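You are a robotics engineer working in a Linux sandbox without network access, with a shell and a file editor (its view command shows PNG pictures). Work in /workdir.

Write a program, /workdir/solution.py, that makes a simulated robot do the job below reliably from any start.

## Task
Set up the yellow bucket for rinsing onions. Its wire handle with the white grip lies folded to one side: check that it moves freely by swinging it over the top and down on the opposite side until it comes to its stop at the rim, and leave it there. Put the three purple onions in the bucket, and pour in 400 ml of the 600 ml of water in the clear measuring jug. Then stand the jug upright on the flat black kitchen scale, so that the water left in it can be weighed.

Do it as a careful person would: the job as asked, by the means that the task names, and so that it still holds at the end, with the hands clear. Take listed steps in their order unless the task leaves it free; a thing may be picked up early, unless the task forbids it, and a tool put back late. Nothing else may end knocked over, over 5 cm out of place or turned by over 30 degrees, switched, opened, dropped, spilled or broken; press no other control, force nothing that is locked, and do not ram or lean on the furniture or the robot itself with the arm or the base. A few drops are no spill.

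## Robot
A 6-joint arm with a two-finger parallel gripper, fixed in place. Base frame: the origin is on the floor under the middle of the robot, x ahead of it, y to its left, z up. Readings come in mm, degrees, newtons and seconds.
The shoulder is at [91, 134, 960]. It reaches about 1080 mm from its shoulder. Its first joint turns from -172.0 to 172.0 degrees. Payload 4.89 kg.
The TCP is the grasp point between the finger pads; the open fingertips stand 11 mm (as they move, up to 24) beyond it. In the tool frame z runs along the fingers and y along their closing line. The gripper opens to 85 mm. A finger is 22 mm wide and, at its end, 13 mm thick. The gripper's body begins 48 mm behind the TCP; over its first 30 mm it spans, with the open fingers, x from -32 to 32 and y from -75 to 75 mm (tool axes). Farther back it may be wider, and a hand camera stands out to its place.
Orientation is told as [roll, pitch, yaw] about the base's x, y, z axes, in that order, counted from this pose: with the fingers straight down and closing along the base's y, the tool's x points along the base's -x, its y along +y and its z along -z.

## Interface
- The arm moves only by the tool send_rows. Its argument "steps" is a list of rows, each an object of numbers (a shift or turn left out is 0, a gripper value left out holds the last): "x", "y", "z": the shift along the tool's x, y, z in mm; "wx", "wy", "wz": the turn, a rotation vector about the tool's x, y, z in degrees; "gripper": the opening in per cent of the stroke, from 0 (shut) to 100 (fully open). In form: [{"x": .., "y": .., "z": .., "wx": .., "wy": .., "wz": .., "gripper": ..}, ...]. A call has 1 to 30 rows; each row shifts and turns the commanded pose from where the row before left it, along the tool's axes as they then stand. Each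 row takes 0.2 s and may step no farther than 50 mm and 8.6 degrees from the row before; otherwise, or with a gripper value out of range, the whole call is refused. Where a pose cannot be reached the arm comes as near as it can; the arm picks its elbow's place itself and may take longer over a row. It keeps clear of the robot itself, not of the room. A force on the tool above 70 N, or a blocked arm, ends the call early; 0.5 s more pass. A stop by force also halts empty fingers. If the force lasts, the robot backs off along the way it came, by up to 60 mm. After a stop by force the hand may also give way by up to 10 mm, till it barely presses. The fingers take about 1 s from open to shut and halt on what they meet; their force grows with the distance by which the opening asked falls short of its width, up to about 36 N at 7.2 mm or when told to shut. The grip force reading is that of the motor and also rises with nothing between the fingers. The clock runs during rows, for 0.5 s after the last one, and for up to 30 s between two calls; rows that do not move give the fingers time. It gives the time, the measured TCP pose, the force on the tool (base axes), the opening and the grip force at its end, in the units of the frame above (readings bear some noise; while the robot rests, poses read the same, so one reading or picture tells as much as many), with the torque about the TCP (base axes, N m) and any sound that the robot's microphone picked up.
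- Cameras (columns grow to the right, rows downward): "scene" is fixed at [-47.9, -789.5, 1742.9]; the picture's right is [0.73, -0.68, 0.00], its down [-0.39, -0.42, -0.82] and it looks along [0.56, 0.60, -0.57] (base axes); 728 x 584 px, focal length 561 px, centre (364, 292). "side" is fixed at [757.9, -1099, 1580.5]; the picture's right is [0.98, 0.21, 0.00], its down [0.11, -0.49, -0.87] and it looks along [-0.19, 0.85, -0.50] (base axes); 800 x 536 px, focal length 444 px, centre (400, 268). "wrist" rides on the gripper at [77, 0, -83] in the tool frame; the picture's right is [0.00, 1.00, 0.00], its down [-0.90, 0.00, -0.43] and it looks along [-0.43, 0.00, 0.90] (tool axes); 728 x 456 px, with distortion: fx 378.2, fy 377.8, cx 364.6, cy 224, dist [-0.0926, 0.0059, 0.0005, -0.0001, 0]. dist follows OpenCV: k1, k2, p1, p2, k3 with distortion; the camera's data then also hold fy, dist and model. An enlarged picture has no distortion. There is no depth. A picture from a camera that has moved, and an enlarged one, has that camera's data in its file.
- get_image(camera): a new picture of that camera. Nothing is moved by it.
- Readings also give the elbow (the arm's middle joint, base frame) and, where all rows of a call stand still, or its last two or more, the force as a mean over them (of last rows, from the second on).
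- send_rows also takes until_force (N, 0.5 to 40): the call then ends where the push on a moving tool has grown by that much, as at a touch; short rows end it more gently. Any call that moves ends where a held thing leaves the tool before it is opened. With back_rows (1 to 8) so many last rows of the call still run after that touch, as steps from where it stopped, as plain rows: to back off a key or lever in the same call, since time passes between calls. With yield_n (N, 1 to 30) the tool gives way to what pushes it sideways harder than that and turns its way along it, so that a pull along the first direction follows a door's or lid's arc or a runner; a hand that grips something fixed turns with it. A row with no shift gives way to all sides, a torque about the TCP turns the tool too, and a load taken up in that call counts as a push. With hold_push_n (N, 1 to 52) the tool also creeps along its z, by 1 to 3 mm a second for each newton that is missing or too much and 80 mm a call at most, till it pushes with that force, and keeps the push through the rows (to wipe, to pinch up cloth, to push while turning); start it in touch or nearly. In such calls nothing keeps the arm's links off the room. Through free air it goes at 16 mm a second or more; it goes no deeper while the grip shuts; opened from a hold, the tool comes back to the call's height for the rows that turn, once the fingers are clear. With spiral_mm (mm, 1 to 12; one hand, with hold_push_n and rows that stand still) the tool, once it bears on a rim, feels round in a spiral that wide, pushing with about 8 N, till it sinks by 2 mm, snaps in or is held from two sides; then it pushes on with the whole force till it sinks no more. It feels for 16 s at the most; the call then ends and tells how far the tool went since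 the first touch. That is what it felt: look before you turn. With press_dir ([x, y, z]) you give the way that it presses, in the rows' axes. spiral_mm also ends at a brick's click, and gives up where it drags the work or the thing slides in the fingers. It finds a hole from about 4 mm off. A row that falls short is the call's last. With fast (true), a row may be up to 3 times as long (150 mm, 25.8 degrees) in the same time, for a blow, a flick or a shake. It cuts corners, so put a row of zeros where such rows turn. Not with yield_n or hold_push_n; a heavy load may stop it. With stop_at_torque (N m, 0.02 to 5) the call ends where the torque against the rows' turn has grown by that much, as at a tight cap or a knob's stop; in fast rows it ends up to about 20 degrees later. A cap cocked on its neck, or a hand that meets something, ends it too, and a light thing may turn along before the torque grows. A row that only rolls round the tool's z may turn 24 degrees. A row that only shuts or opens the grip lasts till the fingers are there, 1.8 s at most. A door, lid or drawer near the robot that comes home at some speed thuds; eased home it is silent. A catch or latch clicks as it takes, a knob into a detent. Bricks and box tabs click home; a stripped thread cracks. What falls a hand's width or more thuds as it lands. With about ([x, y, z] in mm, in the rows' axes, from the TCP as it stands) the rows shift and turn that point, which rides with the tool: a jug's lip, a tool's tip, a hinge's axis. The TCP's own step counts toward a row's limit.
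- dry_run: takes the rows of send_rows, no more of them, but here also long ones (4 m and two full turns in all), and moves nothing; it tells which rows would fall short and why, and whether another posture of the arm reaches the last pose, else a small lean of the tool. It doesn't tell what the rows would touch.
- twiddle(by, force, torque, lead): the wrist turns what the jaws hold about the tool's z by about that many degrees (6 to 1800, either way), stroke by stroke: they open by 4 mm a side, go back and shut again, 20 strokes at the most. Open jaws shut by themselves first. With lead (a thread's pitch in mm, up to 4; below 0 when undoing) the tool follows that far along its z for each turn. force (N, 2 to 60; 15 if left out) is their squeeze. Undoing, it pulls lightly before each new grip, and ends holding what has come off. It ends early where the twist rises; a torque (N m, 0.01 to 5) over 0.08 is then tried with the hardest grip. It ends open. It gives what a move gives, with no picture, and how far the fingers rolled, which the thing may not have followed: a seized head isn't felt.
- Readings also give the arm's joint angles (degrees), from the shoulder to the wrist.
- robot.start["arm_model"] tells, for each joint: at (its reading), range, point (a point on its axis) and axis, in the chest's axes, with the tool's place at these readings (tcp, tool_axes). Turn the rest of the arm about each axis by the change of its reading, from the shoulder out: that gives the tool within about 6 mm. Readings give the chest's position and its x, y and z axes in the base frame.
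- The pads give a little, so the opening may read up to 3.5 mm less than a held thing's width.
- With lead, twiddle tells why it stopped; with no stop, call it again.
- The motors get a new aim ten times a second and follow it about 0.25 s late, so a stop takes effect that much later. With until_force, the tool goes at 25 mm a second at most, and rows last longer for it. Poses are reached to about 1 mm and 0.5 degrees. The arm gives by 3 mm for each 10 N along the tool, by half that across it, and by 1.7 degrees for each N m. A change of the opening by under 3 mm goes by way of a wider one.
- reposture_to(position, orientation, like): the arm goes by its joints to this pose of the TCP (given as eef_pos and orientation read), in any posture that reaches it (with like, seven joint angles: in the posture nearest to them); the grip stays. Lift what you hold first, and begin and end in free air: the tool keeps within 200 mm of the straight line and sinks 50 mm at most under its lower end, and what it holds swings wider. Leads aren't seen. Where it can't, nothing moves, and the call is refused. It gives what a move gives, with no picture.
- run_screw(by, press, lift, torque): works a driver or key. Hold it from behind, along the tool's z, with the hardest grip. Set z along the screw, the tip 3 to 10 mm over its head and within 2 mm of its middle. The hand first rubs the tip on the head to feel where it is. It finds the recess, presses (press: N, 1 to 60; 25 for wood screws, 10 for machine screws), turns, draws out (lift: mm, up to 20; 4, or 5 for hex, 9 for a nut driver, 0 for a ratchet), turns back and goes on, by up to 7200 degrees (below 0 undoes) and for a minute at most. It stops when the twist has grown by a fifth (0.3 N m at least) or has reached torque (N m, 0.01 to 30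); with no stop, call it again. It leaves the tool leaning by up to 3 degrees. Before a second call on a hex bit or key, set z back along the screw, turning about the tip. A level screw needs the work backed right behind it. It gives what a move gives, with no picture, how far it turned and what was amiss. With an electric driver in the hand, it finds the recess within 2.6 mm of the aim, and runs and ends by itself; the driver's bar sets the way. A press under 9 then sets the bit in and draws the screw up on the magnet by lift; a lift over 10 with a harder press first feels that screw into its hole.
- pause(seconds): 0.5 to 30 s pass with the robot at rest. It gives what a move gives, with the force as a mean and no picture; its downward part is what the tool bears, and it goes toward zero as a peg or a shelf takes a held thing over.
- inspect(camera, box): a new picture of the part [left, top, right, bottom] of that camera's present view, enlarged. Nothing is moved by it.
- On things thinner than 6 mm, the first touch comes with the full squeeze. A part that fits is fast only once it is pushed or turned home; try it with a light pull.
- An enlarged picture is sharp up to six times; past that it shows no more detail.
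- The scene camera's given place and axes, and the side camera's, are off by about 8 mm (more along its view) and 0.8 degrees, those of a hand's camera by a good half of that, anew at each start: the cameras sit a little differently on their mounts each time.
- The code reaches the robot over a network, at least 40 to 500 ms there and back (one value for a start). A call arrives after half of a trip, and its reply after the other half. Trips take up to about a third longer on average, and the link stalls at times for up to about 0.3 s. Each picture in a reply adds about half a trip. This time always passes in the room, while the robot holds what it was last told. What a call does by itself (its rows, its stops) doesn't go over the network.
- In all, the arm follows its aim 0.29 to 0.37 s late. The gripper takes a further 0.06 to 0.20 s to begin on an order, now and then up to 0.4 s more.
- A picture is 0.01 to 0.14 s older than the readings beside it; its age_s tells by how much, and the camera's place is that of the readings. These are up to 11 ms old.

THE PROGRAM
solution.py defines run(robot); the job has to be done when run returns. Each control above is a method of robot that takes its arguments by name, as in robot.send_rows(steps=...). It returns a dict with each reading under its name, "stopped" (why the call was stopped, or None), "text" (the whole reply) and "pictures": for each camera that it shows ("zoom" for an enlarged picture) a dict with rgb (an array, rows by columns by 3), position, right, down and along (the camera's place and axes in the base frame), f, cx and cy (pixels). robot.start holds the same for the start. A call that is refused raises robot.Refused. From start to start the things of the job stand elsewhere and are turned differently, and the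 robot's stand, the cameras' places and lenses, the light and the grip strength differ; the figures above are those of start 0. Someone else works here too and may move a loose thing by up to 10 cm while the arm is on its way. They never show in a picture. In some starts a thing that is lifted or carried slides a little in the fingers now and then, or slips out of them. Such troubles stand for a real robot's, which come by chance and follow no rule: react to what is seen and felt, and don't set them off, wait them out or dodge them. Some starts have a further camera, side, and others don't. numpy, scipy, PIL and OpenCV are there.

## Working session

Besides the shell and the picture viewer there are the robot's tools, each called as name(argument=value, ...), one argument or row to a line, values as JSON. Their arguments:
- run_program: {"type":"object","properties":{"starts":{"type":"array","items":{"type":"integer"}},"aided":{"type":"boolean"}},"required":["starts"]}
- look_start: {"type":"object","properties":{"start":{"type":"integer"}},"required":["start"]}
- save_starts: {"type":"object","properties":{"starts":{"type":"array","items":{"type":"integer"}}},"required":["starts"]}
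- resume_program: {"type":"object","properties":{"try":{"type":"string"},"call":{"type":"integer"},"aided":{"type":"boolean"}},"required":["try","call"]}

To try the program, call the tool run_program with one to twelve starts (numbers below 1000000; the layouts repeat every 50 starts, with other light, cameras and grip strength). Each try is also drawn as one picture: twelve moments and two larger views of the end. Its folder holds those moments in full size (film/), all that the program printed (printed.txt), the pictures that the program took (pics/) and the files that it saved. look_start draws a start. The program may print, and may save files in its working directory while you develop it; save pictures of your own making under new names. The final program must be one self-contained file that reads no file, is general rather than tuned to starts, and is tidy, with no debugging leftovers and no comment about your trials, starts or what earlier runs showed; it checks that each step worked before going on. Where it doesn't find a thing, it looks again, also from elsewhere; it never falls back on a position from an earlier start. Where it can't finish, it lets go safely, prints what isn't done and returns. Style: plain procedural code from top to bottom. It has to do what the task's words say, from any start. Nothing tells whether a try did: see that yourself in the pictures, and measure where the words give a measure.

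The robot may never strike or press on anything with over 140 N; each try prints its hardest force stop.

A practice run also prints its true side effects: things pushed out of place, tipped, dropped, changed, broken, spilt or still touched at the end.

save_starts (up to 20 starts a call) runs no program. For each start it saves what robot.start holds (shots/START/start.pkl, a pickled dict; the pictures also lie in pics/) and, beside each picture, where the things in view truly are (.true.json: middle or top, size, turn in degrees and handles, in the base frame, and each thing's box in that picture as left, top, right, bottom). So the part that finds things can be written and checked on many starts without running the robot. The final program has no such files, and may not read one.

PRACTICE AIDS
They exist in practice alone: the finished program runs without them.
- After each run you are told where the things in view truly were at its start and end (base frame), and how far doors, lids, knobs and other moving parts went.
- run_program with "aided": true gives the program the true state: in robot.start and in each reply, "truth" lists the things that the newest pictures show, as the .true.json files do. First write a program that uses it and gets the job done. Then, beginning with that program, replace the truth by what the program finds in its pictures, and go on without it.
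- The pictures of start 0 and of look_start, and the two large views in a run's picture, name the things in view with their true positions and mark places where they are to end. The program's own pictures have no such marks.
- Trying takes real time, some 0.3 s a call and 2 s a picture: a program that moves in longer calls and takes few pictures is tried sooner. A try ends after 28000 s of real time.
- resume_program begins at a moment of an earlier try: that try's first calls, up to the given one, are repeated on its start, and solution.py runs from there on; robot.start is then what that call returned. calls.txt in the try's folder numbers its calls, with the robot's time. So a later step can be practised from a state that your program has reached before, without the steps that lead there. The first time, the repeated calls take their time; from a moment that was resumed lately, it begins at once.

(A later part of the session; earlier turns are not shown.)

```bash
cd /workdir && ls && ls src && wc -l src/*.py && cat build.sh && cat dev/n.sh && ls -d runs/* 2>/dev/null | tail -12
```

```text
build.sh
dev
m.png
m0.png
m1.png
mont.py
pics
runs
shots
solution.py
src
start0
summ.py
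summ2.py
10_head.py
20_arm.py
30_camera.py
35_bench.py
40_things.py
45_find.py
50_steps.py
60_steps.py
70_jug.py
90_run.py
   65 src/10_head.py
  286 src/20_arm.py
   89 src/30_camera.py
   86 src/35_bench.py
  254 src/40_things.py
  168 src/45_find.py
  106 src/50_steps.py
  106 src/60_steps.py
  160 src/70_jug.py
   32 src/90_run.py
 1352 total
cd /workdir; cat src/*.py > dev/sol.py; if [ "$1" = final ]; then cp dev/sol.py solution.py; else cat src/*.py dev/logwrap.py > solution.py; fi; python3 -m pyflakes dev/sol.py 2>/dev/null; python3 -c "import sys; sys.path.insert(0,'dev'); import sol"
grep -vE "fit_bucket|see_onions|see_clutter" /workdir/runs/$(printf %03d ${1%_*})_start${1#*_}/notes.txt | sed 's/t= *[0-9.]* //; s/  (.*s)$//; s/: the force on the tool changed.*tool got//' | cut -c1-${2:-140}
runs/022_start0
runs/022_start17
runs/022_start44
runs/022_start46
runs/023_start17
runs/023_start24
runs/023_start35
runs/023_start44
runs/023_start45
runs/023_start46
runs/023_start48
runs/023_start8
```

```bash
cd /workdir && cat src/10_head.py src/20_arm.py src/30_camera.py
```

```text
"""Set up the bucket for rinsing onions: swing its handle over, put the onions in,
pour 400 ml from the jug and stand the jug on the scale.

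Lengths are in mm, angles in degrees, forces in newtons, places in the base frame.
A pose is (position, axes), with the tool's x, y and z as the columns of axes.
All that is known about the robot and the bench is kept in one dict, s.
"""
import itertools

import cv2
import numpy as np
from scipy.optimize import least_squares
from scipy.spatial import cKDTree
from scipy.spatial.transform import Rotation

UP = np.array([0.0, 0.0, 1.0])

# The arm and its hand.
BASE = np.array([60.0, 0.0, 960.0])
UPPER_ARM, FOREARM, WRIST_SIDE, WRIST_LINK, HAND = 425.0, 392.0, 134.0, 100.0, 242.1
JOINT_RANGE = np.array([[-165, 165], [-90, 107], [12, 158], [-60, 267], [15, 165], [-171, 171]])
FINGERS_DOWN = np.diag([-1.0, 1.0, -1.0])
OPEN = 85.0
CAMERA_PLACE = np.array([77.0, 0.0, -83.0])

# The part of the bench that the arm can work on.
BENCH_MIDDLE, BENCH_HALF = np.array([730.0, -150.0]), np.array([360.0, 560.0])

# Two rounds of places (x, y, z, facing, lean) from which the hand's camera sees all of it.
ROUNDS = (((580, -360, 1290, 80, 10), (470, -150, 1390, 0, 0), (630, 40, 1330, -90, 0),
           (690, -170, 1250, -160, -10), (560, -330, 1250, -20, 5)),
          ((540, -480, 1270, -40, 10), (740, -230, 1250, 30, 20), (700, 20, 1290, 0, 15),
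           (480, 120, 1390, 40, 0), (480, -100, 1330, -120, -10)))

# The bucket, measured from the middle of its foot.
BUCKET_HEIGHT, BUCKET_FOOT, BUCKET_RIM = 266.0, 100.0, 138.0
BUCKET_OUTLINE = np.array([(3, 103), (60, 109), (120, 116), (180, 123), (248, 138), (264, 138)], float)
SPOUT_JUT, SPOUT_SPREAD = 8.0, 14.0
HINGE_HEIGHT, GRIP_PLACE, GRIP_RADIUS = 246.0, np.array([146.0, 239.0]), 9.0

# The way of the fingertip that carries the handle's wire: its angle from upright, its distance
# from the middle of the hinge, the fingers' opening, and the lean that they should have.
SWING = np.array([(52, 160, 85, 36), (76, 157, 85, 44), (104, 157, 85, 44), (104, 137, 85, 44),
                  (90, 134, 85, 44), (76, 136, 85, 44), (56, 137, 85, 44), (36, 137, 56, 38),
                  (20, 135, 30, 30), (4, 127, 18, 16), (-12, 127, 18, 0), (-38, 127, 18, -18),
                  (-56, 133, 56, -31), (-76, 141, 85, -44), (-89, 141, 85, -44), (-91, 158, 85, -44),
                  (-76, 160, 85, -44), (-52, 162, 85, -36)], float)
BESIDE, UNDER, LIFTED, OVER, DOWN, CLEAR = 2, 3, 6, 11, 14, 17

# The jug, measured from the middle of its foot.
JUG_HEIGHT, JUG_FOOT, JUG_RIM, JUG_LIP = 146.0, 52.0, 60.0, 71.0
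JUG_RING, JUG_RING_HEIGHT, JUG_WATER, JUG_WATER_HEIGHT = 40.0, 23.0, 53.0, 79.0
JUG_BAR, JUG_BAR_WIDTH, JUG_HOLD_HEIGHT = 95.0, 22.0, 99.0

# The scale; its pan lies off its middle, away from the display.
SCALE_HALF, SCALE_HEIGHT, PAN_OFFSET, DISPLAY_OFFSET = np.array([108.0, 84.0]), 19.0, 19.0, 85.0

ONIONS, ONION_RADIUS = 3, 30.0
POUR_ML = 400.0
ENTRY_TILT, LAST_TILT = 36, 78
ML_PER_NEWTON = 1000.0 / 9.81


class Unfinished(Exception):
    """The job cannot be carried on; the message says why."""


# ---------------------------------------------------------------- geometry of the arm

def unit(v):
    return np.asarray(v, float) / np.linalg.norm(v)


def heading(angle):
    return np.array([np.cos(np.radians(angle)), np.sin(np.radians(angle)), 0.0])


def bearing(v):
    return float(np.degrees(np.arctan2(v[1], v[0])))


def wrapped(angle):
    return (angle + 180.0) % 360.0 - 180.0


def flat_distance(a, b):
    return float(np.hypot(a[0] - b[0], a[1] - b[1]))


def about_x(angle):
    c, n = np.cos(np.radians(angle)), np.sin(np.radians(angle))
    return np.array([[1, 0, 0], [0, c, -n], [0, n, c]])


def about_y(angle):
    c, n = np.cos(np.radians(angle)), np.sin(np.radians(angle))
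    return np.array([[c, 0, n], [0, 1, 0], [-n, 0, c]])


def about_z(angle):
    c, n = np.cos(np.radians(angle)), np.sin(np.radians(angle))
    return np.array([[c, -n, 0], [n, c, 0], [0, 0, 1]])


def turn_between(axes, other):
    """The rotation vector, in degrees and in the first axes, that leads to the other."""
    return np.degrees(Rotation.from_matrix(axes.T @ other).as_rotvec())


def hand_axes(facing, lean=0.0):
    """Fingers down, leaning towards the bearing `facing`, the way that the camera looks."""
    return about_z(facing) @ about_y(-lean) @ FINGERS_DOWN


def forward(q):
    """The tool's pose and the corners of the arm at the joint angles q."""
    turn = about_z(q[0])
    side = turn[:, 1]
    shoulder = BASE + 138.0 * side
    elbow = shoulder + UPPER_ARM * (turn @ about_y(q[1]))[:, 2]
    inner_elbow = elbow - 131.0 * side
    wrist = inner_elbow + FOREARM * (turn @ about_y(q[1] + q[2]))[:, 2]
    outer_wrist = wrist + 127.0 * side
    link = turn @ about_y(q[1] + q[2] - q[3])
    root = outer_wrist + WRIST_LINK * link[:, 0]
    axes = link @ about_x(90.0 - q[4]) @ about_z(-q[5]) @ FINGERS_DOWN
    corners = np.array([shoulder, elbow, inner_elbow, wrist, outer_wrist, root])
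    return root + HAND * axes[:, 2], axes, corners


def inverse(position, axes):
    """The joint angles for a pose, elbow up, or None where it is not well within reach."""
    root = position - HAND * axes[:, 2] - BASE
    away = np.hypot(root[0], root[1])
    if away < 2 * WRIST_SIDE:
        return None
    first = bearing(root) - np.degrees(np.arcsin(WRIST_SIDE / away))
    hand = about_z(-first) @ axes @ FINGERS_DOWN
    pitch = np.degrees(np.arctan2(hand[0, 2], hand[2, 2]))
    sway = -np.degrees(np.arcsin(np.clip(hand[1, 2], -1, 1)))
    roll = -bearing((about_y(pitch) @ about_x(sway)).T @ hand[:, 0])
    x, _, z = about_z(-first) @ root - WRIST_LINK * about_y(pitch)[:, 0]
    cosine = (x * x + z * z - UPPER_ARM ** 2 - FOREARM ** 2) / (2 * UPPER_ARM * FOREARM)
    if abs(cosine) > 1:
        return None
    bend = np.arccos(cosine)
    lift = np.arctan2(x, z) - np.arctan2(FOREARM * np.sin(bend), UPPER_ARM + FOREARM * cosine)
    lift, bend = np.degrees([lift, bend])
    q = np.array([first, lift, bend, lift + bend - pitch, 90.0 - sway, roll])
    return q if np.all((q > JOINT_RANGE[:, 0]) & (q < JOINT_RANGE[:, 1])) else None


def joint_path(poses):
    """The joint angles along poses, or None if the arm cannot run through them in one go."""
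    path = []
    for pose in poses:
        q = inverse(pose[0], pose[1])
        if q is None or (path and abs(q[5] - path[-1][5]) > 120):
            return None
        path.append(q)


# ---------------------------------------------------------------- room around the arm

def hand_balls(opening, pads):
    """Balls (x, y, z, radius) in the tool frame that stand for the hand and its camera."""
    balls = [(0, 0, z, 40) for z in (-200, -160, -125, -88)]
    balls += [(82, 0, -96, 23), (55, 0, -114, 12), (-43, 0, -86, 17), (-43, 0, -110, 17)]
    for side in (-1, 1):
        pad = opening / 2 + 7
        balls += [(x, side * pad, z, 8) for x in (-5, 5) for z in (8, -4, -16) if pads]
        balls += [(0, side * (pad + 8), -40, 20), (0, side * (pad / 2 + 32), -62, 20),
                  (0, side * 56, -85, 20)]
    return np.array(balls, float)


def body_balls(q, opening, pads):
    """Middles and radii of the balls that stand for the whole arm at the joint angles q."""
    position, axes, corners = forward(q)
    links = ((0, 1, 7, 62), (1, 2, 3, 64), (2, 3, 8, 50), (3, 4, 4, 48), (4, 5, 4, 48))
    middles = [np.linspace(corners[a], corners[b], count) for a, b, count, _ in links]
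    radii = [np.full(count, radius) for _, _, count, radius in links]
    hand = hand_balls(opening, pads)
    return np.vstack(middles + [position + hand[:, :3] @ axes.T]), np.concatenate(radii + [hand[:, 3]])


def gap_to_bucket(points, bucket):
    """How far points are from the bucket's wall, its rim and the folded handle."""
    local = points - bucket['foot']
    section = np.stack([np.hypot(local[:, 0], local[:, 1]), local[:, 2]], 1)
    foot, top = np.array([BUCKET_FOOT - 3, 0]), np.array([BUCKET_RIM - 8, BUCKET_HEIGHT - 3])
    along = np.clip((section - foot) @ (top - foot) / np.sum((top - foot) ** 2), 0, 1)
    wall = np.linalg.norm(section - foot - along[:, None] * (top - foot), axis=1) - 3
    rim = np.linalg.norm(section - [BUCKET_RIM, BUCKET_HEIGHT - 16], axis=1) - 16
    return np.minimum(wall, rim)


def gap_to_post(points, foot, radius, height):
    """How far points are from an upright cylinder."""
    local = points - foot
    out, above = np.hypot(local[:, 0], local[:, 1]) - radius, local[:, 2] - height
    return np.hypot(np.maximum(out, 0), np.maximum(above, 0)) + np.minimum(np.maximum(out, above), 0)


def clearance(s, q, opening=OPEN, ignore=None, pads=True):
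    """The least gap between the arm, with what it holds, and the things on the bench."""
    middles, radii = body_balls(q, opening, pads)
    if s['held'] is not None:
        position, axes, _ = forward(q)
        middles = np.vstack([middles, position + s['held'][:, :3] @ axes.T])
        radii = np.concatenate([radii, s['held'][:, 3]])
    gaps = [np.full(len(radii), 200.0)]
    if s['bucket']:
        gaps.append(gap_to_bucket(middles, s['bucket']))
    if s['jug'] and s['jug'] is not ignore:
        foot, facing = s['jug']['foot'], s['jug']['facing']
        if facing is None:
            gaps.append(gap_to_post(middles, foot, JUG_BAR + 8, JUG_HEIGHT))
        else:
            for out, radius in ((0, JUG_RIM), (JUG_BAR - 14, 24), (20 - JUG_LIP, 20)):
                gaps.append(gap_to_post(middles, foot + out * heading(facing), radius, JUG_HEIGHT))
    for onion in s['onions']:
        if onion is not ignore:
            gaps.append(np.linalg.norm(middles - onion, axis=1) - ONION_RADIUS - 4)
    if s['clutter'] is not None:
        gaps.append(s['clutter'].query(middles, distance_upper_bound=200)[0])
    return float(np.min(np.array(gaps) - radii))


# ---------------------------------------------------------------- moving

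def measured_pose(s):
    reading = s['reading']
    turn = Rotation.from_euler('xyz', reading['orientation'], degrees=True).as_matrix()
    return np.array(reading['eef_pos'], float), turn @ FINGERS_DOWN


def measured_joints(s):
    return np.delete(np.array(s['reading']['joint angles'], float), 2)


def finger_gap(s):
    return s['reading']['gripper_width']


def follow(s, poses, **options):
    """Run through poses, one row each; a third entry is the opening. False if cut short."""
    position, axes = measured_pose(s)
    for first in range(0, len(poses), 30):
        rows = []
        for pose in poses[first:first + 30]:
            step = np.concatenate([axes.T @ (pose[0] - position), turn_between(axes, pose[1])])
            rows.append(dict(zip(('x', 'y', 'z', 'wx', 'wy', 'wz'), step.tolist())))
            if len(pose) > 2:
                rows[-1]['gripper'] = float(np.clip(100.0 * pose[2] / OPEN, 0, 100))
            position, axes = pose[:2]
        s['reading'] = s['robot'].send_rows(steps=rows, **options)
        if s['reading']['stopped'] or np.linalg.norm(measured_pose(s)[0] - position) > 12:
            return False
    return True


def paced(pose_at, step, turn):
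    """Rows along pose_at(0..1) that set off and end softly, each within step and turn."""
    shares = np.linspace(0, 1, 41)
    poses = [pose_at(share) for share in shares]
    lengths = [max(np.linalg.norm(b[0] - a[0]) / step, np.linalg.norm(turn_between(a[1], b[1])) / turn, 1e-6)
               for a, b in zip(poses, poses[1:])]
    done = np.concatenate([[0], np.cumsum(lengths)])
    for count in itertools.count(1):
        speeds = np.minimum(1, np.minimum(np.arange(1, count + 1), np.arange(count, 0, -1)) / 3)
        if speeds.sum() >= done[-1]:
            marks = np.cumsum(speeds) / speeds.sum() * done[-1]
            return [pose_at(share) for share in np.interp(marks, done, shares)]


def straight(start, end):
    """The straight way between two poses, as a function of the share that is covered."""
    turn = np.radians(turn_between(start[1], end[1]))
    return lambda share: (start[0] + share * (end[0] - start[0]),
                          start[1] @ Rotation.from_rotvec(share * turn).as_matrix())


def move(s, position, axes=None, step=30.0, turn=6.0, **options):
    """Go straight to a pose. False if cut short."""
    start = measured_pose(s)
    end = (position, start[1] if axes is None else axes)
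    return follow(s, paced(straight(start, end), step, turn), **options)


def set_fingers(s, opening):
    follow(s, [(*measured_pose(s), opening)])


def rest(s, seconds):
    """Stand still and give the mean force on the tool."""
    s['reading'] = s['robot'].pause(seconds=seconds)
    return np.array(s['reading']['mean force'])


def raised(s, q, height):
    """Joint angles with the fingers down at a height over the bench, above q or nearer in."""
    position = forward(q)[0]
    out = heading(bearing(position - BASE))
    for pull in range(0, 400, 20):
        place = np.array([position[0], position[1], s['bench'] + height]) - pull * out
        above = inverse(place, hand_axes(q[0]))
        if above is not None:
            return np.append(above[:5], q[5])
    return q


def travel(s, position, axes, step=44.0, turn=7.5):
    """Go to a pose by the joints, over the top of what is in the way. False if cut short."""
    start, end = measured_joints(s), inverse(position, axes)
    if end is None:
        raise Unfinished('a place that the hand has to go to is out of reach')
    routes = [[start, end]]
    for height in (250, 340, 420):
        first, last = raised(s, start, height), raised(s, end, height)
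        routes += [[start, last, end], [start, first, end], [start, first, last, end]]
    wanted = min(30.0, clearance(s, start) - 2, clearance(s, end) - 2)
    lowest = min(measured_pose(s)[0][2], position[2]) - 10
    best, best_gap = routes[0], -np.inf
    for route in routes:
        samples = np.vstack([np.linspace(a, b, 4 + int(np.abs(b - a) @ [1, 1, 0.7, 0.4, 0.4, 0.2]))
                             for a, b in zip(route, route[1:])])
        if min(forward(q)[0][2] for q in samples) < lowest:
            continue
        gap = min(clearance(s, q) for q in samples)
        if gap > best_gap:
            best, best_gap = route, gap
        if gap >= wanted:
            break
    poses = []
    for a, b in zip(best, best[1:]):
        poses += paced(lambda share: forward(a + share * (b - a))[:2], step, turn)
    return follow(s, poses[:-1] + [(position, axes)])


def rise(s, height=360.0):
    """Lift the hand, as straight as the arm's reach allows, to a height over the bench."""
    position, axes = measured_pose(s)
    inwards = -heading(bearing(position - BASE))
    for lift in np.arange(s['bench'] + height - position[2], 0, -20):
        for pull in (0.0, 0.15, 0.3):
            goal = position + lift * (UP + pull * inwards)
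            if inverse(goal, axes) is not None:
                return move(s, goal, step=20)
    return True


# ---------------------------------------------------------------- the hand's camera

def mounted(picture, mount):
    """A picture with its camera's pose corrected by the mount's shift and turn."""
    axes = np.stack([picture['right'], picture['down'], picture['along']], 1)
    return {'raw': picture, 'rgb': picture['rgb'],
            'place': picture['position'] + axes @ mount[:3],
            'axes': axes @ Rotation.from_rotvec(np.radians(mount[3:6])).as_matrix(),
            'focal': np.array([picture['f'], picture.get('fy', picture['f'])]),
            'centre': np.array([picture['cx'], picture['cy']]) - 0.5,
            'dist': picture.get('dist', np.zeros(5))}


def distorted(view, xy):
    k1, k2, p1, p2, k3 = view['dist']
    x, y = xy[:, 0], xy[:, 1]
    r2 = x * x + y * y
    scale = 1 + r2 * (k1 + r2 * (k2 + r2 * k3))
    return np.stack([x * scale + 2 * p1 * x * y + p2 * (r2 + 2 * x * x),
                     y * scale + 2 * p2 * x * y + p1 * (r2 + 2 * y * y)], 1)


def project(view, points):
    """The pixels of points; those behind the camera or far to its side land off the picture."""
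    local = (np.reshape(points, (-1, 3)) - view['place']) @ view['axes']
    xy = local[:, :2] / np.maximum(local[:, 2:], 1e-3)
    beside = np.hypot(xy[:, 0], xy[:, 1]) > 1.5
    xy[beside] = 0
    pixels = view['centre'] + view['focal'] * distorted(view, xy)
    pixels[beside] = -1000
    return pixels.reshape(np.shape(points)[:-1] + (2,))


def in_sight(view, points):
    """Which points the picture shows, clear of its edges and of the open fingers."""
    pixels = project(view, points)
    inside = np.all((pixels > 2) & (pixels < np.array(view['rgb'].shape[1::-1]) - 3), axis=-1)
    x, y = np.moveaxis((pixels - view['centre']) / view['focal'], -1, 0)
    return inside & ((y < 0.16) | (np.abs(x) < 0.3))


def rays(view, pixels):
    seen = (np.reshape(pixels, (-1, 2)) - view['centre']) / view['focal']
    xy = seen.copy()
    for _ in range(10):
        xy += seen - distorted(view, xy)
    directions = np.column_stack([xy, np.ones(len(xy))]) @ view['axes'].T
    return directions / np.linalg.norm(directions, axis=1, keepdims=True)


def on_level(view, pixels, height):
    """Where the rays of pixels meet the level plane at a height."""
    directions = rays(view, pixels)
    return view['place'] + directions * (height - view['place'][2]) / np.minimum(directions[:, 2:], -1e-3)


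def sample(image, pixels, outside=0.0):
    """The image's values at pixels, given as an array of rows by columns by 2."""
    maps = np.asarray(pixels, np.float32)
    return cv2.remap(image, maps[..., 0], maps[..., 1], cv2.INTER_LINEAR, borderValue=(outside,) * 4)


def look(s):
    rest(s, 0.5)
    return mounted(s['robot'].get_image(camera='wrist')['pictures']['wrist'], s['mount'])


def viewpoint(target, facing, slant, distance):
    """The pose whose camera sees a target, clear of the fingers, on a line `slant` from plumb."""
    axes = hand_axes(facing, slant - 16.0)
    sight = about_z(facing) @ about_y(-slant) @ -UP
    return target - distance * sight - axes @ CAMERA_PLACE, axes


def go_to_view(s, target, facing, slant, distance, leeway=45):
    """Go to the free viewpoint that is most like the one asked for. False if there is none."""
    changes = itertools.product(range(-leeway, leeway + 1, 15), (0, -10, 10, 20, 30), (1, 0.88, 1.15, 0.76))
    for turn, more, scale in sorted(changes, key=lambda c: 20 * abs(c[0]) / leeway + abs(c[1]) + 80 * abs(c[2] - 1)):
        pose = viewpoint(target, facing + turn, slant + more, distance * scale)
        q = inverse(*pose)
        if q is not None and clearance(s, q) > 35:
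            return travel(s, *pose)
    return False


def hand_facing(s):
    return bearing(-measured_pose(s)[1][:, 0])
```

```bash
cd /workdir && cat src/70_jug.py src/90_run.py
```

```text
# ---------------------------------------------------------------- the jug

def jug_hand_axes(spout, tilt, hold):
    """The hand on the jug's handle, the spout towards a bearing and tipped down by `tilt`.

    A hold tells on which side the camera is (roll) and how the fingers slant along the handle.
    """
    return about_z(spout) @ about_y(tilt + hold['slant']) @ hand_axes(hold['roll'])


def standing_pose(foot, spout, hold):
    """The hand on the handle of the upright jug whose foot is at a place."""
    return foot - JUG_BAR * heading(spout) + JUG_HOLD_HEIGHT * UP, jug_hand_axes(spout, 0, hold)


def pouring_pose(plan, tilt):
    """The hand with the jug's lip over the plan's aim and all of the jug just above the bucket's rim.

    Up to ENTRY_TILT, before water runs, the jug comes in from nearer to the robot.
    """
    turn = about_z(plan['spout']) @ about_y(tilt)
    drop = (turn @ [JUG_LIP - JUG_FOOT, 0, JUG_HEIGHT])[2]
    lip = plan['aim'] + max(0, 1 - tilt / ENTRY_TILT) * plan['pull'] + (BUCKET_HEIGHT + 20 + max(drop, 10)) * UP
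    position = lip + turn @ [-JUG_LIP - JUG_BAR, 0, JUG_HOLD_HEIGHT - JUG_HEIGHT]
    return position, jug_hand_axes(plan['spout'], tilt, plan['hold'])


def jug_balls(hold):
    """Balls in the tool frame that stand for the held jug."""
    balls = [(*(out * heading(angle) + height * UP), 20)
             for angle in range(0, 360, 45) for out, height in ((34, 18), (38, 72), (42, 128))]
    balls = np.array(balls + [(JUG_LIP - 15, 0, JUG_HEIGHT - 12, 16), (-JUG_BAR, 0, 50, 16)])
    position, axes = standing_pose(np.zeros(3), 0, hold)
    return np.column_stack([(balls[:, :3] - position) @ axes, balls[:, 3]])


def plan_pour(s, hold):
    """Where to hold the lip, and with the spout at which bearing, so that the arm can tip the jug; or None."""
    foot, roll, best = s['bucket']['foot'], measured_joints(s)[5], (np.inf, None)
    inwards = -heading(bearing(foot - BASE))
    for short, spout, pull in itertools.product((0, 30, 60), range(-180, 180, 10), range(0, 241, 40)):
        plan = {'aim': foot + short * inwards - 10 * heading(spout), 'pull': pull * inwards, 'spout': spout, 'hold': hold}
        path = joint_path(pouring_pose(plan, tilt) for tilt in range(0, LAST_TILT + 1, 6))
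        if path is None:
            continue
        cost = np.abs(path[:, 4] - 90).max() + abs(path[0, 5] - roll) / 8 + pull / 10 + short
        cost += 3 * max(0, 25 - path[:, 2].min())
        if cost < best[0] and min(clearance(s, q, JUG_BAR_WIDTH, ignore=s['jug']) for q in path) > 5:
            best = (cost, plan)
    return best[1]


def plan_standing(s, foot, hold):
    """The pose that stands the jug at a place with the hand on the robot's side of it, or None."""
    for turn in sorted(range(-135, 136, 15), key=abs):
        position, axes = standing_pose(foot, bearing(foot - BASE) + turn, hold)
        path = joint_path([(position + height * UP, axes) for height in (0, 60, 120)])
        if path is not None and np.abs(path[:, 5]).max() < 150:
            return position, axes
    return None


def plan_hold(s):
    """How to take the jug's handle so that the hand has room, and can pour and reach the scale."""
    jug = s['jug']
    for roll, slant in itertools.product((0, 180), (0, -12, 12, -24, 24)):
        hold = {'slant': slant, 'roll': roll}
        position, axes = standing_pose(jug['foot'], jug['facing'] + 180, hold)
        path = joint_path([(position + height * UP, axes) for height in (0, 60, 120)])
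        if (path is not None and min(clearance(s, q, ignore=jug) for q in path) > 8
                and plan_standing(s, s['pan'], hold) and plan_pour(s, hold)):
            return hold
    raise Unfinished("the jug's handle is out of reach")


def load(s, seconds):
    """What the hand bears, in grams or millilitres."""
    return -rest(s, seconds)[2] * ML_PER_NEWTON


def holds_jug(s):
    return abs(finger_gap(s) - JUG_BAR_WIDTH) < 6


def take_jug(s):
    """Take the jug by its handle from above, lift it a little and feel that it hangs in the hand."""
    for _ in range(5):
        find_jug(s)
        s['hold'] = plan_hold(s)
        position, axes = standing_pose(s['jug']['foot'], s['jug']['facing'] + 180, s['hold'])
        if (travel(s, position + 120 * UP, axes) and jug_in_place(s)
                and move(s, position + 65 * UP, step=20, until_force=3) and jug_in_place(s)
                and move(s, position, step=20, until_force=3)):
            empty = load(s, 3)
            set_fingers(s, 0)
            if holds_jug(s) and move(s, position + 25 * UP, step=5) and load(s, 3) > empty + 600:
                s['held'], s['taken_at'], s['jug'] = jug_balls(s['hold']), (position, axes), None
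                return
            move(s, position, step=5, until_force=3)
        set_fingers(s, OPEN)
    raise Unfinished('the jug could not be taken')


def bring_jug_to_bucket(s):
    """Hold the upright jug ready by the bucket, seen to be in its place; gives the pour's plan."""
    for _ in range(4):
        plan = plan_pour(s, s['hold'])
        if plan is None:
            raise Unfinished('the arm cannot tip the jug over the bucket')
        if not travel(s, *pouring_pose(plan, 0), step=25, turn=4):
            raise Unfinished('the jug did not get to the bucket')
        foot, _ = see_bucket(s, [look(s)])
        if foot is None or flat_distance(foot, s['bucket']['foot']) < 15:
            return plan
        s['bucket']['foot'] = foot
    raise Unfinished('the bucket does not stay in its place')


def tip_jug(s, plan, first, last, turn):
    return follow(s, paced(lambda share: pouring_pose(plan, first + share * (last - first)), 15, turn))


def pour(s):
    """Tip the jug by ever smaller steps till the hand bears POUR_ML less."""
    plan = bring_jug_to_bucket(s)
    full, tilt, poured = load(s, 15), ENTRY_TILT, 0.0
    going = tip_jug(s, plan, 0, tilt, 2)
    while going and poured < POUR_ML - 8 and tilt < LAST_TILT:
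        before, tilt = tilt, tilt + np.clip((POUR_ML - poured) / 30, 0.3, 5)
        going = tip_jug(s, plan, before, tilt, 1)
        rest(s, 4)
        poured = full - load(s, 3 if poured < 250 else 10)
    tip_jug(s, plan, tilt, 0, 3)
    poured = full - load(s, 10)
    print(f'poured {poured:.0f} ml')
    if not holds_jug(s) or poured < POUR_ML - 40:
        raise Unfinished(f'{poured:.0f} ml were poured')


def set_down(s, position, axes):
    """Lower the held thing till it stands, let go and lift the hand. False if it met nothing there."""
    travel(s, position + 60 * UP, axes, step=30, turn=5)
    look(s)
    touched = not move(s, position - 12 * UP, step=8, until_force=3)
    landed = touched and abs(measured_pose(s)[0][2] - position[2]) < 15
    set_fingers(s, OPEN)
    s['held'] = None
    move(s, measured_pose(s)[0] + 120 * UP, step=20)
    return landed


def stand_jug_on_scale(s):
    if not set_down(s, *plan_standing(s, s['pan'], s['hold'])):
        raise Unfinished('the jug did not come to stand on the scale')
    look(s)
    s['jug'] = {'foot': s['pan'], 'facing': None}
    go_to_view(s, s['pan'] + 80 * UP, hand_facing(s), 0, 320, 180)
    look(s)


# ---------------------------------------------------------------- the job

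def let_go(s):
    """Put what the hand holds back where it was taken, and lift the open hand clear."""
    if s['held'] is not None:
        rise(s)
        set_down(s, *s['taken_at'])
    set_fingers(s, OPEN)
    rise(s)


def run(robot):
    s = {'robot': robot, 'reading': robot.start, 'mount': np.zeros(6), 'bench': BASE[2] - 60,
         'bucket': None, 'jug': None, 'onions': [], 'clutter': None, 'held': None}
    undone = ['swing the handle over', 'put the onions in the bucket', 'pour the water', 'stand the jug on the scale']
    try:
        survey(s)
        swing_handle(s)
        undone.pop(0)
        load_onions(s)
        undone.pop(0)
        find_scale(s)
        take_jug(s)
        pour(s)
        undone.pop(0)
        stand_jug_on_scale(s)
        print('The job is done.')
    except (Unfinished, robot.Refused) as trouble:
        print(f"Not done: {', '.join(undone)}. Why: {trouble}.")
        let_go(s)
```

```bash
cd /workdir && cat src/35_bench.py src/40_things.py
```

```text
# ---------------------------------------------------------------- the bench

def level_grid(middle, half, step, height):
    """Points of a level square, as an array of rows (along y) by columns (along x) by 3."""
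    x, y = np.meshgrid(*(np.arange(m - h, m + h + 1e-6, step) for m, h in zip(middle[:2], half)))
    return np.dstack([x, y, np.full(x.shape, height)])


def tints(rgb, wood):
    """How much redder, and how much yellower, than the bench's wood each pixel is."""
    logs = np.log(np.asarray(rgb, np.float32) + 4) - np.log(wood + 4).astype(np.float32)
    return logs[..., 0] - logs[..., 1], logs[..., 1] - logs[..., 2]


def is_wood(rgb, wood):
    red, yellow = tints(rgb, wood)
    return (red > -0.045) & (red < 0.16) & (yellow > -0.06) & (yellow < 0.2) & (rgb[..., 1] > 0.45 * wood[1])


def wood_colour(views):
    """The commonest bright, warm colour; it is the white balance for all that follows."""
    pixels = np.vstack([view['rgb'][:280:4, ::4].reshape(-1, 3) for view in views]).astype(float) + 1
    warmth = np.log(pixels[:, 0] / pixels[:, 2])
    return np.median(pixels[(pixels[:, 1] > 110) & (warmth > 0.12) & (warmth < 0.7)], axis=0)


def grain(view, points, wood):
    """The wood's grain as the view shows it at points of a grid, and where wood is shown."""
    rgb = sample(view['rgb'], project(view, points))
    shade = np.log(rgb.sum(axis=2, dtype=np.float32) + 10)
    shown = is_wood(cv2.blur(rgb, (5, 5)), wood).astype(np.uint8)
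    shown = cv2.morphologyEx(shown, cv2.MORPH_CLOSE, np.ones((13, 13)))
    return cv2.GaussianBlur(shade, (0, 0), 1.2) - cv2.GaussianBlur(shade, (0, 0), 6), shown


def peak_offset(before, top, after):
    return 0.5 * (before - after) / (before + after - 2 * top - 1e-9)


def grain_matches(views, wood, height, reach):
    """Rows (view, other view, pixel, other pixel) for patches of grain that two views share."""
    points, half = level_grid(BENCH_MIDDLE, BENCH_HALF, 1.0, height), 16
    grains = [grain(view, points, wood) for view in views]
    edge, matches = half + reach + 1, []
    for i, j in itertools.combinations(range(len(views)), 2):
        shared = cv2.erode(grains[i][1] & grains[j][1], np.ones((45, 45)))
        shared[:edge] = shared[-edge:] = shared[:, :edge] = shared[:, -edge:] = 0
        corners = cv2.goodFeaturesToTrack(grains[i][0], 60, 0.005, 22, mask=shared, blockSize=11)
        for u, v in [] if corners is None else corners[:, 0].astype(int):
            patch = grains[i][0][v - half:v + half + 1, u - half:u + half + 1]
            area = grains[j][0][v - edge + 1:v + edge, u - edge + 1:u + edge]
            scores = cv2.matchTemplate(area, patch, cv2.TM_CCOEFF_NORMED)
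            _, top, _, (a, b) = cv2.minMaxLoc(scores)
            if top > 0.75 and 0 < a < 2 * reach and 0 < b < 2 * reach:
                shift = [a - reach + peak_offset(*scores[b, a - 1:a + 2]),
                         b - reach + peak_offset(*scores[b - 1:b + 2, a]), 0]
                matches.append([i, j, *project(views[i], points[v, u]), *project(views[j], points[v, u] + shift)])
    return np.array(matches).reshape(-1, 6)


def calibrate(s, views):
    """Find the bench's height and how the camera sits on its mount. False if too little is seen."""
    s['wood'] = wood_colour(views)
    pictures = [view['raw'] for view in views]
    guess = np.append(np.zeros(6), BASE[2] - 60)

    def misses(values, matches):
        ends = np.zeros((2, len(matches), 3))
        for number, picture in enumerate(pictures):
            view = mounted(picture, values[:6])
            for end in (0, 1):
                rows = matches[:, end] == number
                ends[end, rows] = on_level(view, matches[rows, 2 + 2 * end:4 + 2 * end], values[6])
        return np.append((ends[0] - ends[1])[:, :2], (values - guess) / [5, 5, 5, 0.5, 0.5, 0.5, 20])

    values = guess
    for reach in (30, 6):
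        matches = grain_matches([mounted(p, values[:6]) for p in pictures], s['wood'], values[6], reach)
        if len(matches) < 25:
            return False
        for spread in (5, 0.5):
            values = least_squares(misses, values, loss='cauchy', f_scale=spread, args=(matches,)).x
    s['mount'], s['bench'] = values[:6], values[6]
    return np.median(np.abs(misses(values, matches))) < 0.8


# ---------------------------------------------------------------- seeing the bucket

def yellow_mask(s, view):
    rgb = cv2.GaussianBlur(view['rgb'].astype(np.float32), (0, 0), 0.8)
    red, yellow = tints(rgb, s['wood'])
    strong = rgb[..., 1] - rgb[..., 2] * s['wood'][1] / s['wood'][2] > 22
    return cv2.morphologyEx(((yellow > 0.26) & (red < 0.4) & strong).astype(np.uint8), cv2.MORPH_OPEN, np.ones((3, 3)))


def outline_rays(s, views):
    """Origins and directions of the rays along the outlines of large yellow patches."""
    origins, directions = [np.zeros((0, 3))], [np.zeros((0, 3))]
    for view in views:
        mask = yellow_mask(s, view)
        for contour in cv2.findContours(mask, cv2.RETR_EXTERNAL, cv2.CHAIN_APPROX_NONE)[0]:
            pixels = contour[::3, 0].astype(float)
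            pixels = pixels[np.all((pixels > 1) & (pixels < np.array(mask.shape[::-1]) - 2), axis=1)]
            if cv2.contourArea(contour) > 5000:
                directions.append(rays(view, pixels))
                origins.append(np.tile(view['place'], (len(pixels), 1)))
    return np.vstack(origins), np.vstack(directions)


def outline_misses(s, outline, middle, spout=None):
    """By how much each ray passes outside a bucket that stands at a place."""
    origins, directions = outline
    heights, radii = BUCKET_OUTLINE.T
    lengths = (s['bench'] + heights[:, None] - origins[:, 2]) / np.minimum(directions[:, 2], -1e-3)
    x, y = (origins[:, i] + lengths * directions[:, i] - middle[i] for i in (0, 1))
    misses = np.hypot(x, y) - radii[:, None]
    if spout is not None:
        aside = wrapped(np.degrees(np.arctan2(y[-1], x[-1])) - spout)
        misses[-1] -= SPOUT_JUT * np.exp(-(aside / SPOUT_SPREAD) ** 2)
    return misses.min(axis=0) * np.abs(directions[:, 2])


def agreement(misses, spread=1.5):
    return np.sum(np.exp(-0.5 * (misses / spread) ** 2))


def fit_bucket(s, outline, near, spout=None):
    """The foot of the bucket that fits the outline, looked for near a place; or None.

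    Rays well inside the bucket's shape do not count against it: they edge what is in front of it.
    """
    middle = near[:2]
    for spread in (8, 4, 2):
        middle = least_squares(lambda m: outline_misses(s, outline, m, spout), middle,
                               loss='arctan', f_scale=spread, x_scale=0.01).x
    misses = outline_misses(s, outline, middle, spout)
    return np.append(middle, s['bench']) if agreement(misses) > max(40, 0.45 * np.sum(misses > -4)) else None


def see_bucket(s, views):
    """The bucket's foot and the bearing of its spout; None for what the views do not show."""
    outline = outline_rays(s, views)
    if len(outline[0]) < 80:
        return None, None
    sparse = tuple(part[::len(part) // 80] for part in outline)
    places = level_grid(BENCH_MIDDLE, BENCH_HALF, 18.0, 0).reshape(-1, 3)
    foot = fit_bucket(s, outline, max(places, key=lambda place: agreement(outline_misses(s, sparse, place), 9)))
    if foot is None:
        return None, None
    spout = max(range(0, 360, 3), key=lambda angle: agreement(outline_misses(s, outline, foot, angle)))
    if agreement(outline_misses(s, outline, foot, spout)) < agreement(outline_misses(s, outline, foot)) + 8:
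        return foot, None
    *middle, spout = least_squares(lambda v: outline_misses(s, outline, v[:2], v[2]), [*foot[:2], spout],
                                   loss='arctan', f_scale=2).x
    return np.append(middle, s['bench']), spout


def grip_middle(bucket, facing):
    return bucket['foot'] + GRIP_PLACE[0] * heading(facing) + GRIP_PLACE[1] * UP


def see_grip(s, view, facing):
    """Whether the white grip lies at the rim, on the side of the bucket with a given bearing."""
    middle, hinge = grip_middle(s['bucket'], facing), heading(facing + 90)
    across = unit(np.cross(hinge, view['place'] - middle))
    across *= np.sign(across @ (heading(facing) - UP))
    along, out = np.meshgrid(np.arange(-36, 37, 3.0), np.arange(-8, 26, 1.0))
    points = middle + along[..., None] * hinge + out[..., None] * across
    rgb = sample(view['rgb'], project(view, points))
    red, yellow = tints(rgb, s['wood'])
    white = (np.abs(red + 0.06) < 0.08) & (yellow < -0.05) & (yellow > -0.3) & (rgb[..., 1] > 0.5 * s['wood'][1])
    shares = white.mean(axis=1)
    return max(shares[row - 3:row].min() - shares[row + 6:row + 10].mean() for row in range(10, 23)) > 0.45


def see_bare_wall(s, view, facing):
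    """Whether a view from outside shows only the bucket's yellow wall where the grip would lie."""
    middle = grip_middle(s['bucket'], facing)
    points = middle + 3 * heading(facing) + np.arange(-30, 31, 3)[None, :, None] * heading(facing + 90)
    outside = unit(view['place'] - middle) @ heading(facing) > 0.15
    return outside and sample(yellow_mask(s, view), project(view, points)).mean() > 0.8


def see_free_mouth(s, view):
    """Whether a view from above shows no wire or grip across the bucket's mouth."""
    points = level_grid(s['bucket']['foot'], (BUCKET_RIM, BUCKET_RIM), 1.0, s['bench'] + BUCKET_HEIGHT)
    mouth = in_sight(view, points) & (np.linalg.norm((points - s['bucket']['foot'])[..., :2], axis=2) < BUCKET_RIM - 20)
    rgb = sample(view['rgb'], project(view, points))
    pale = (tints(rgb, s['wood'])[1] < 0.15) & (rgb[..., 1] > 0.4 * s['wood'][1])
    return mouth.mean() > 0.3 and pale[mouth].mean() < 0.005


# ---------------------------------------------------------------- seeing the onions

def see_onions(s, view, in_bucket=False, step=1.5):
    """The middles of the onions on the bench, or of those in the bucket.

    They are reddish discs of the right size, and much of each is purple, save in the bucket's yellow light.
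    """
    red, yellow = tints(cv2.GaussianBlur(view['rgb'], (0, 0), 1.0), s['wood'])
    if in_bucket:
        points = level_grid(s['bucket']['foot'], (BUCKET_RIM, BUCKET_RIM), step, s['bench'] + ONION_RADIUS + 4)
        reddish = purple = (red > 0.2) & (yellow < 0.1 + 0.4 * red)
    else:
        points = level_grid(BENCH_MIDDLE, BENCH_HALF, step, s['bench'] + ONION_RADIUS)
        reddish, purple = (red > 0.17) & (yellow < -0.04), yellow < -0.17 - 0.12 * red
    pixels = project(view, points)
    mask, purple = (sample(part.astype(np.uint8), pixels) for part in (reddish, purple))
    mask = cv2.morphologyEx(mask, cv2.MORPH_CLOSE, np.ones((5, 5)))
    for contour in cv2.findContours(mask, cv2.RETR_CCOMP, cv2.CHAIN_APPROX_SIMPLE)[0]:
        if cv2.contourArea(contour) * step ** 2 < 600:
            cv2.drawContours(mask, [contour], 0, 1, cv2.FILLED)
    depth, onions = cv2.distanceTransform(mask, cv2.DIST_L2, 5) * step, []
    while depth.max() > 0.65 * ONION_RADIUS:
        radius, peak = depth.max(), points[np.unravel_index(depth.argmax(), depth.shape)]
        away = np.linalg.norm(points - peak, axis=2)
        if radius < 1.3 * ONION_RADIUS and purple[away < radius].mean() > 0.3:
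            onions.append(points[(away < radius + 4) & (depth > radius / 2)].mean(axis=0))
        depth[away < 1.5 * radius] = 0
    return onions


# ---------------------------------------------------------------- seeing the jug

def on_rings(values, radius, width, step):
    """For each point of a grid, the mean of the values on a circle around it."""
    count = np.ceil((radius + width) / step)
    away = np.hypot(*np.mgrid[-count:count + 1, -count:count + 1]) * step
    kernel = np.clip((width / 2 - np.abs(away - radius)) / step + 0.5, 0, 1)
    return cv2.filter2D(values.astype(np.float32), -1, kernel / kernel.sum(), borderType=cv2.BORDER_CONSTANT)


def dark_lines(view, points, step):
    """How much each point of a level grid looks like part of a fine dark line."""
    shade = np.log(sample(view['rgb'], project(view, points)).sum(axis=2, dtype=np.float32) + 10)
    return in_sight(view, points) * np.clip(cv2.GaussianBlur(shade, (0, 0), 3 / step) - shade, -0.06, 0.06)


def see_jug(s, views, middle=BENCH_MIDDLE, half=BENCH_HALF, least=0.034, step=1.5):
    """The foot of the full jug, or None.

    It is known by the dark ring in its bottom, and by the dark edge and the greyness of its water.
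    """
    floor = level_grid(middle, half, step, s['bench'])
    ring, water = floor + JUG_RING_HEIGHT * UP, floor + JUG_WATER_HEIGHT * UP
    ring_lines, water_lines = (sum(dark_lines(view, points, step) for view in views) for points in (ring, water))
    grey, seen = 0, 0
    for view in views:
        shown = in_sight(view, water)
        grey += shown * np.clip(-sum(tints(sample(view['rgb'], project(view, water)), s['wood'])), -0.05, 0.25)
        seen += shown
    marks = (on_rings(ring_lines, JUG_RING, 1.6, step), on_rings(water_lines, JUG_WATER - 1.5, 1.6, step),
             on_rings(grey, JUG_WATER - 3, 4, step) - on_rings(grey, JUG_WATER + 4, 4, step))
    scores = np.cbrt(np.prod(np.maximum(marks, 0), axis=0)) / np.sqrt(np.maximum(on_rings(seen, JUG_WATER, 4, step), 0.3))
    return floor[np.unravel_index(scores.argmax(), scores.shape)] if scores.max() > least else None


def handle_scores(s, view, foot):
    """For each whole bearing, how much the view looks as if the jug's handle stuck out there.

    The clear plastic shows as a bar that is greyer than wood, and lighter than dark things.
    """
    rgb = cv2.GaussianBlur(view['rgb'].astype(np.float32), (0, 0), 1.5)
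    outs, tangents = (np.array([heading(angle + turn) for angle in range(360)]) for turn in (0, 90))
    line = foot + np.arange(66, 99, 2)[:, None, None] * outs + (JUG_HEIGHT - 14) * UP
    strips = np.array([sample(rgb, project(view, line + aside * tangents)) for aside in (-16, -6, 0, 6, 16)])
    shown = in_sight(view, line - 16 * tangents) & in_sight(view, line + 16 * tangents)
    greyness, lightness = -sum(tints(strips, s['wood'])), np.log(strips[..., 1] + 4)
    dark = np.all(strips[[0, 4], ..., 1] < 0.55 * s['wood'][1], axis=0)
    marks = np.where(dark, lightness / 2.5, greyness)
    contrast = np.minimum(marks[1:3].mean(axis=0) - marks[0], marks[2:4].mean(axis=0) - marks[4])
    return np.mean(shown * np.clip(contrast, -0.02, 0.06), axis=0)


def best_bearing(scores):
    """The bearing at which the scores peak, or None if no peak stands out."""
    aside = wrapped(np.arange(360) - scores.argmax())
    if scores.max() < max(0.015, 2 * scores[np.abs(aside) > 20].max()):
        return None
    weights = np.maximum(scores - scores.max() / 2, 0) * (np.abs(aside) < 12)
    return float(wrapped(scores.argmax() + np.average(aside, weights=weights)))


# ---------------------------------------------------------------- seeing the scale

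def oblong_kernel(half, angle, step):
    offsets = np.arange(-np.ceil(160 / step), np.ceil(160 / step) + 1) * step
    x, y = np.meshgrid(offsets, offsets)
    along, across = (np.abs(x * way[0] + y * way[1]) for way in (heading(angle), heading(angle + 90)))
    return np.clip(np.minimum(half[0] - along, half[1] - across) / step + 0.5, 0, 1).astype(np.float32)


def see_scale(s, views, middle=BENCH_MIDDLE, half=BENCH_HALF + 150, step=4.0):
    """The middle of the scale's pan, or None. The scale is a black oblong with wood around it."""
    points = level_grid(middle, half, step, s['bench'] + SCALE_HEIGHT)
    wood, darkest = np.zeros(points.shape[:2], np.float32), np.full(points.shape[:2], np.inf)
    for view in views:
        rgb, shown = sample(cv2.blur(view['rgb'], (3, 3)), project(view, points)), in_sight(view, points)
        wood = np.maximum(wood, shown & (sum(tints(rgb, s['wood'])) > -0.08) & (rgb[..., 0] > 0.5 * s['wood'][0]))
        darkest = np.where(shown, np.minimum(darkest, rgb.max(axis=2) / s['wood'].max()), darkest)
    black, best = ((darkest < 0.45) & (wood == 0)).astype(np.float32), (0.0, None, None)
    for angle in range(0, 180, 5):
        body = oblong_kernel(SCALE_HALF, angle, step)
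        border = oblong_kernel(SCALE_HALF + 14, angle, step) - body
        scores = (cv2.filter2D(black - 3 * wood, -1, body / body.sum(), borderType=cv2.BORDER_CONSTANT)
                  + cv2.filter2D(wood - black, -1, border / border.sum(), borderType=cv2.BORDER_CONSTANT))
        if scores.max() > best[0]:
            best = (scores.max(), points[np.unravel_index(scores.argmax(), scores.shape)], heading(angle))
    score, centre, way = best
    if score < 0.9:
        return None
    along, across = (points - centre) @ way, (points - centre) @ np.cross(UP, way)
    lit = np.isfinite(darkest) & (darkest > 0.55) & (np.abs(across) < 30) & (np.abs(np.abs(along) - DISPLAY_OFFSET) < 12)
    return centre - PAN_OFFSET * np.sign(np.sum(np.sign(along[lit]))) * way


# ---------------------------------------------------------------- seeing what else stands there

def see_clutter(s, views, step=12.0):
    """Points that fill what else stands near the onions: the room through which no view shows wood."""
    floor = level_grid(BENCH_MIDDLE, BENCH_HALF + [40, 150], step, s['bench'])
    points = floor + np.arange(4, 290, step)[:, None, None, None] * UP
    free, seen = np.zeros((2, *points.shape[:3]), int)
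    for view in views:
        wood = cv2.erode(is_wood(cv2.blur(view['rgb'], (5, 5)), s['wood']).astype(np.float32), np.ones((3, 3)))
        free += (sample(wood, project(view, points.reshape(-1, floor.shape[1], 3))) > 0.5).reshape(free.shape)
        seen += in_sight(view, points)
    top = cv2.morphologyEx((2 * free[0] > np.maximum(seen[0], 2)).astype(np.uint8), cv2.MORPH_OPEN, np.ones((3, 3)))
    cv2.fillConvexPoly(top, cv2.convexHull(cv2.findNonZero(top)), 1)
    filled = np.logical_and.accumulate((free == 0) & (seen > 0), axis=0) & (cv2.erode(top, np.ones((3, 3))) > 0)

    def away(place):
        return np.linalg.norm((floor - place)[..., :2], axis=2)

    to_onion = np.min([away(onion) for onion in s['onions']], axis=0)
    filled &= (to_onion > ONION_RADIUS + 14) & (to_onion < 250) & (away(s['pan']) > 160)
    filled &= (away(s['bucket']['foot']) > BUCKET_RIM + 50) & (away(s['jug']['foot']) > JUG_BAR + 15)
    return cKDTree(points[filled]) if filled.any() else None
```

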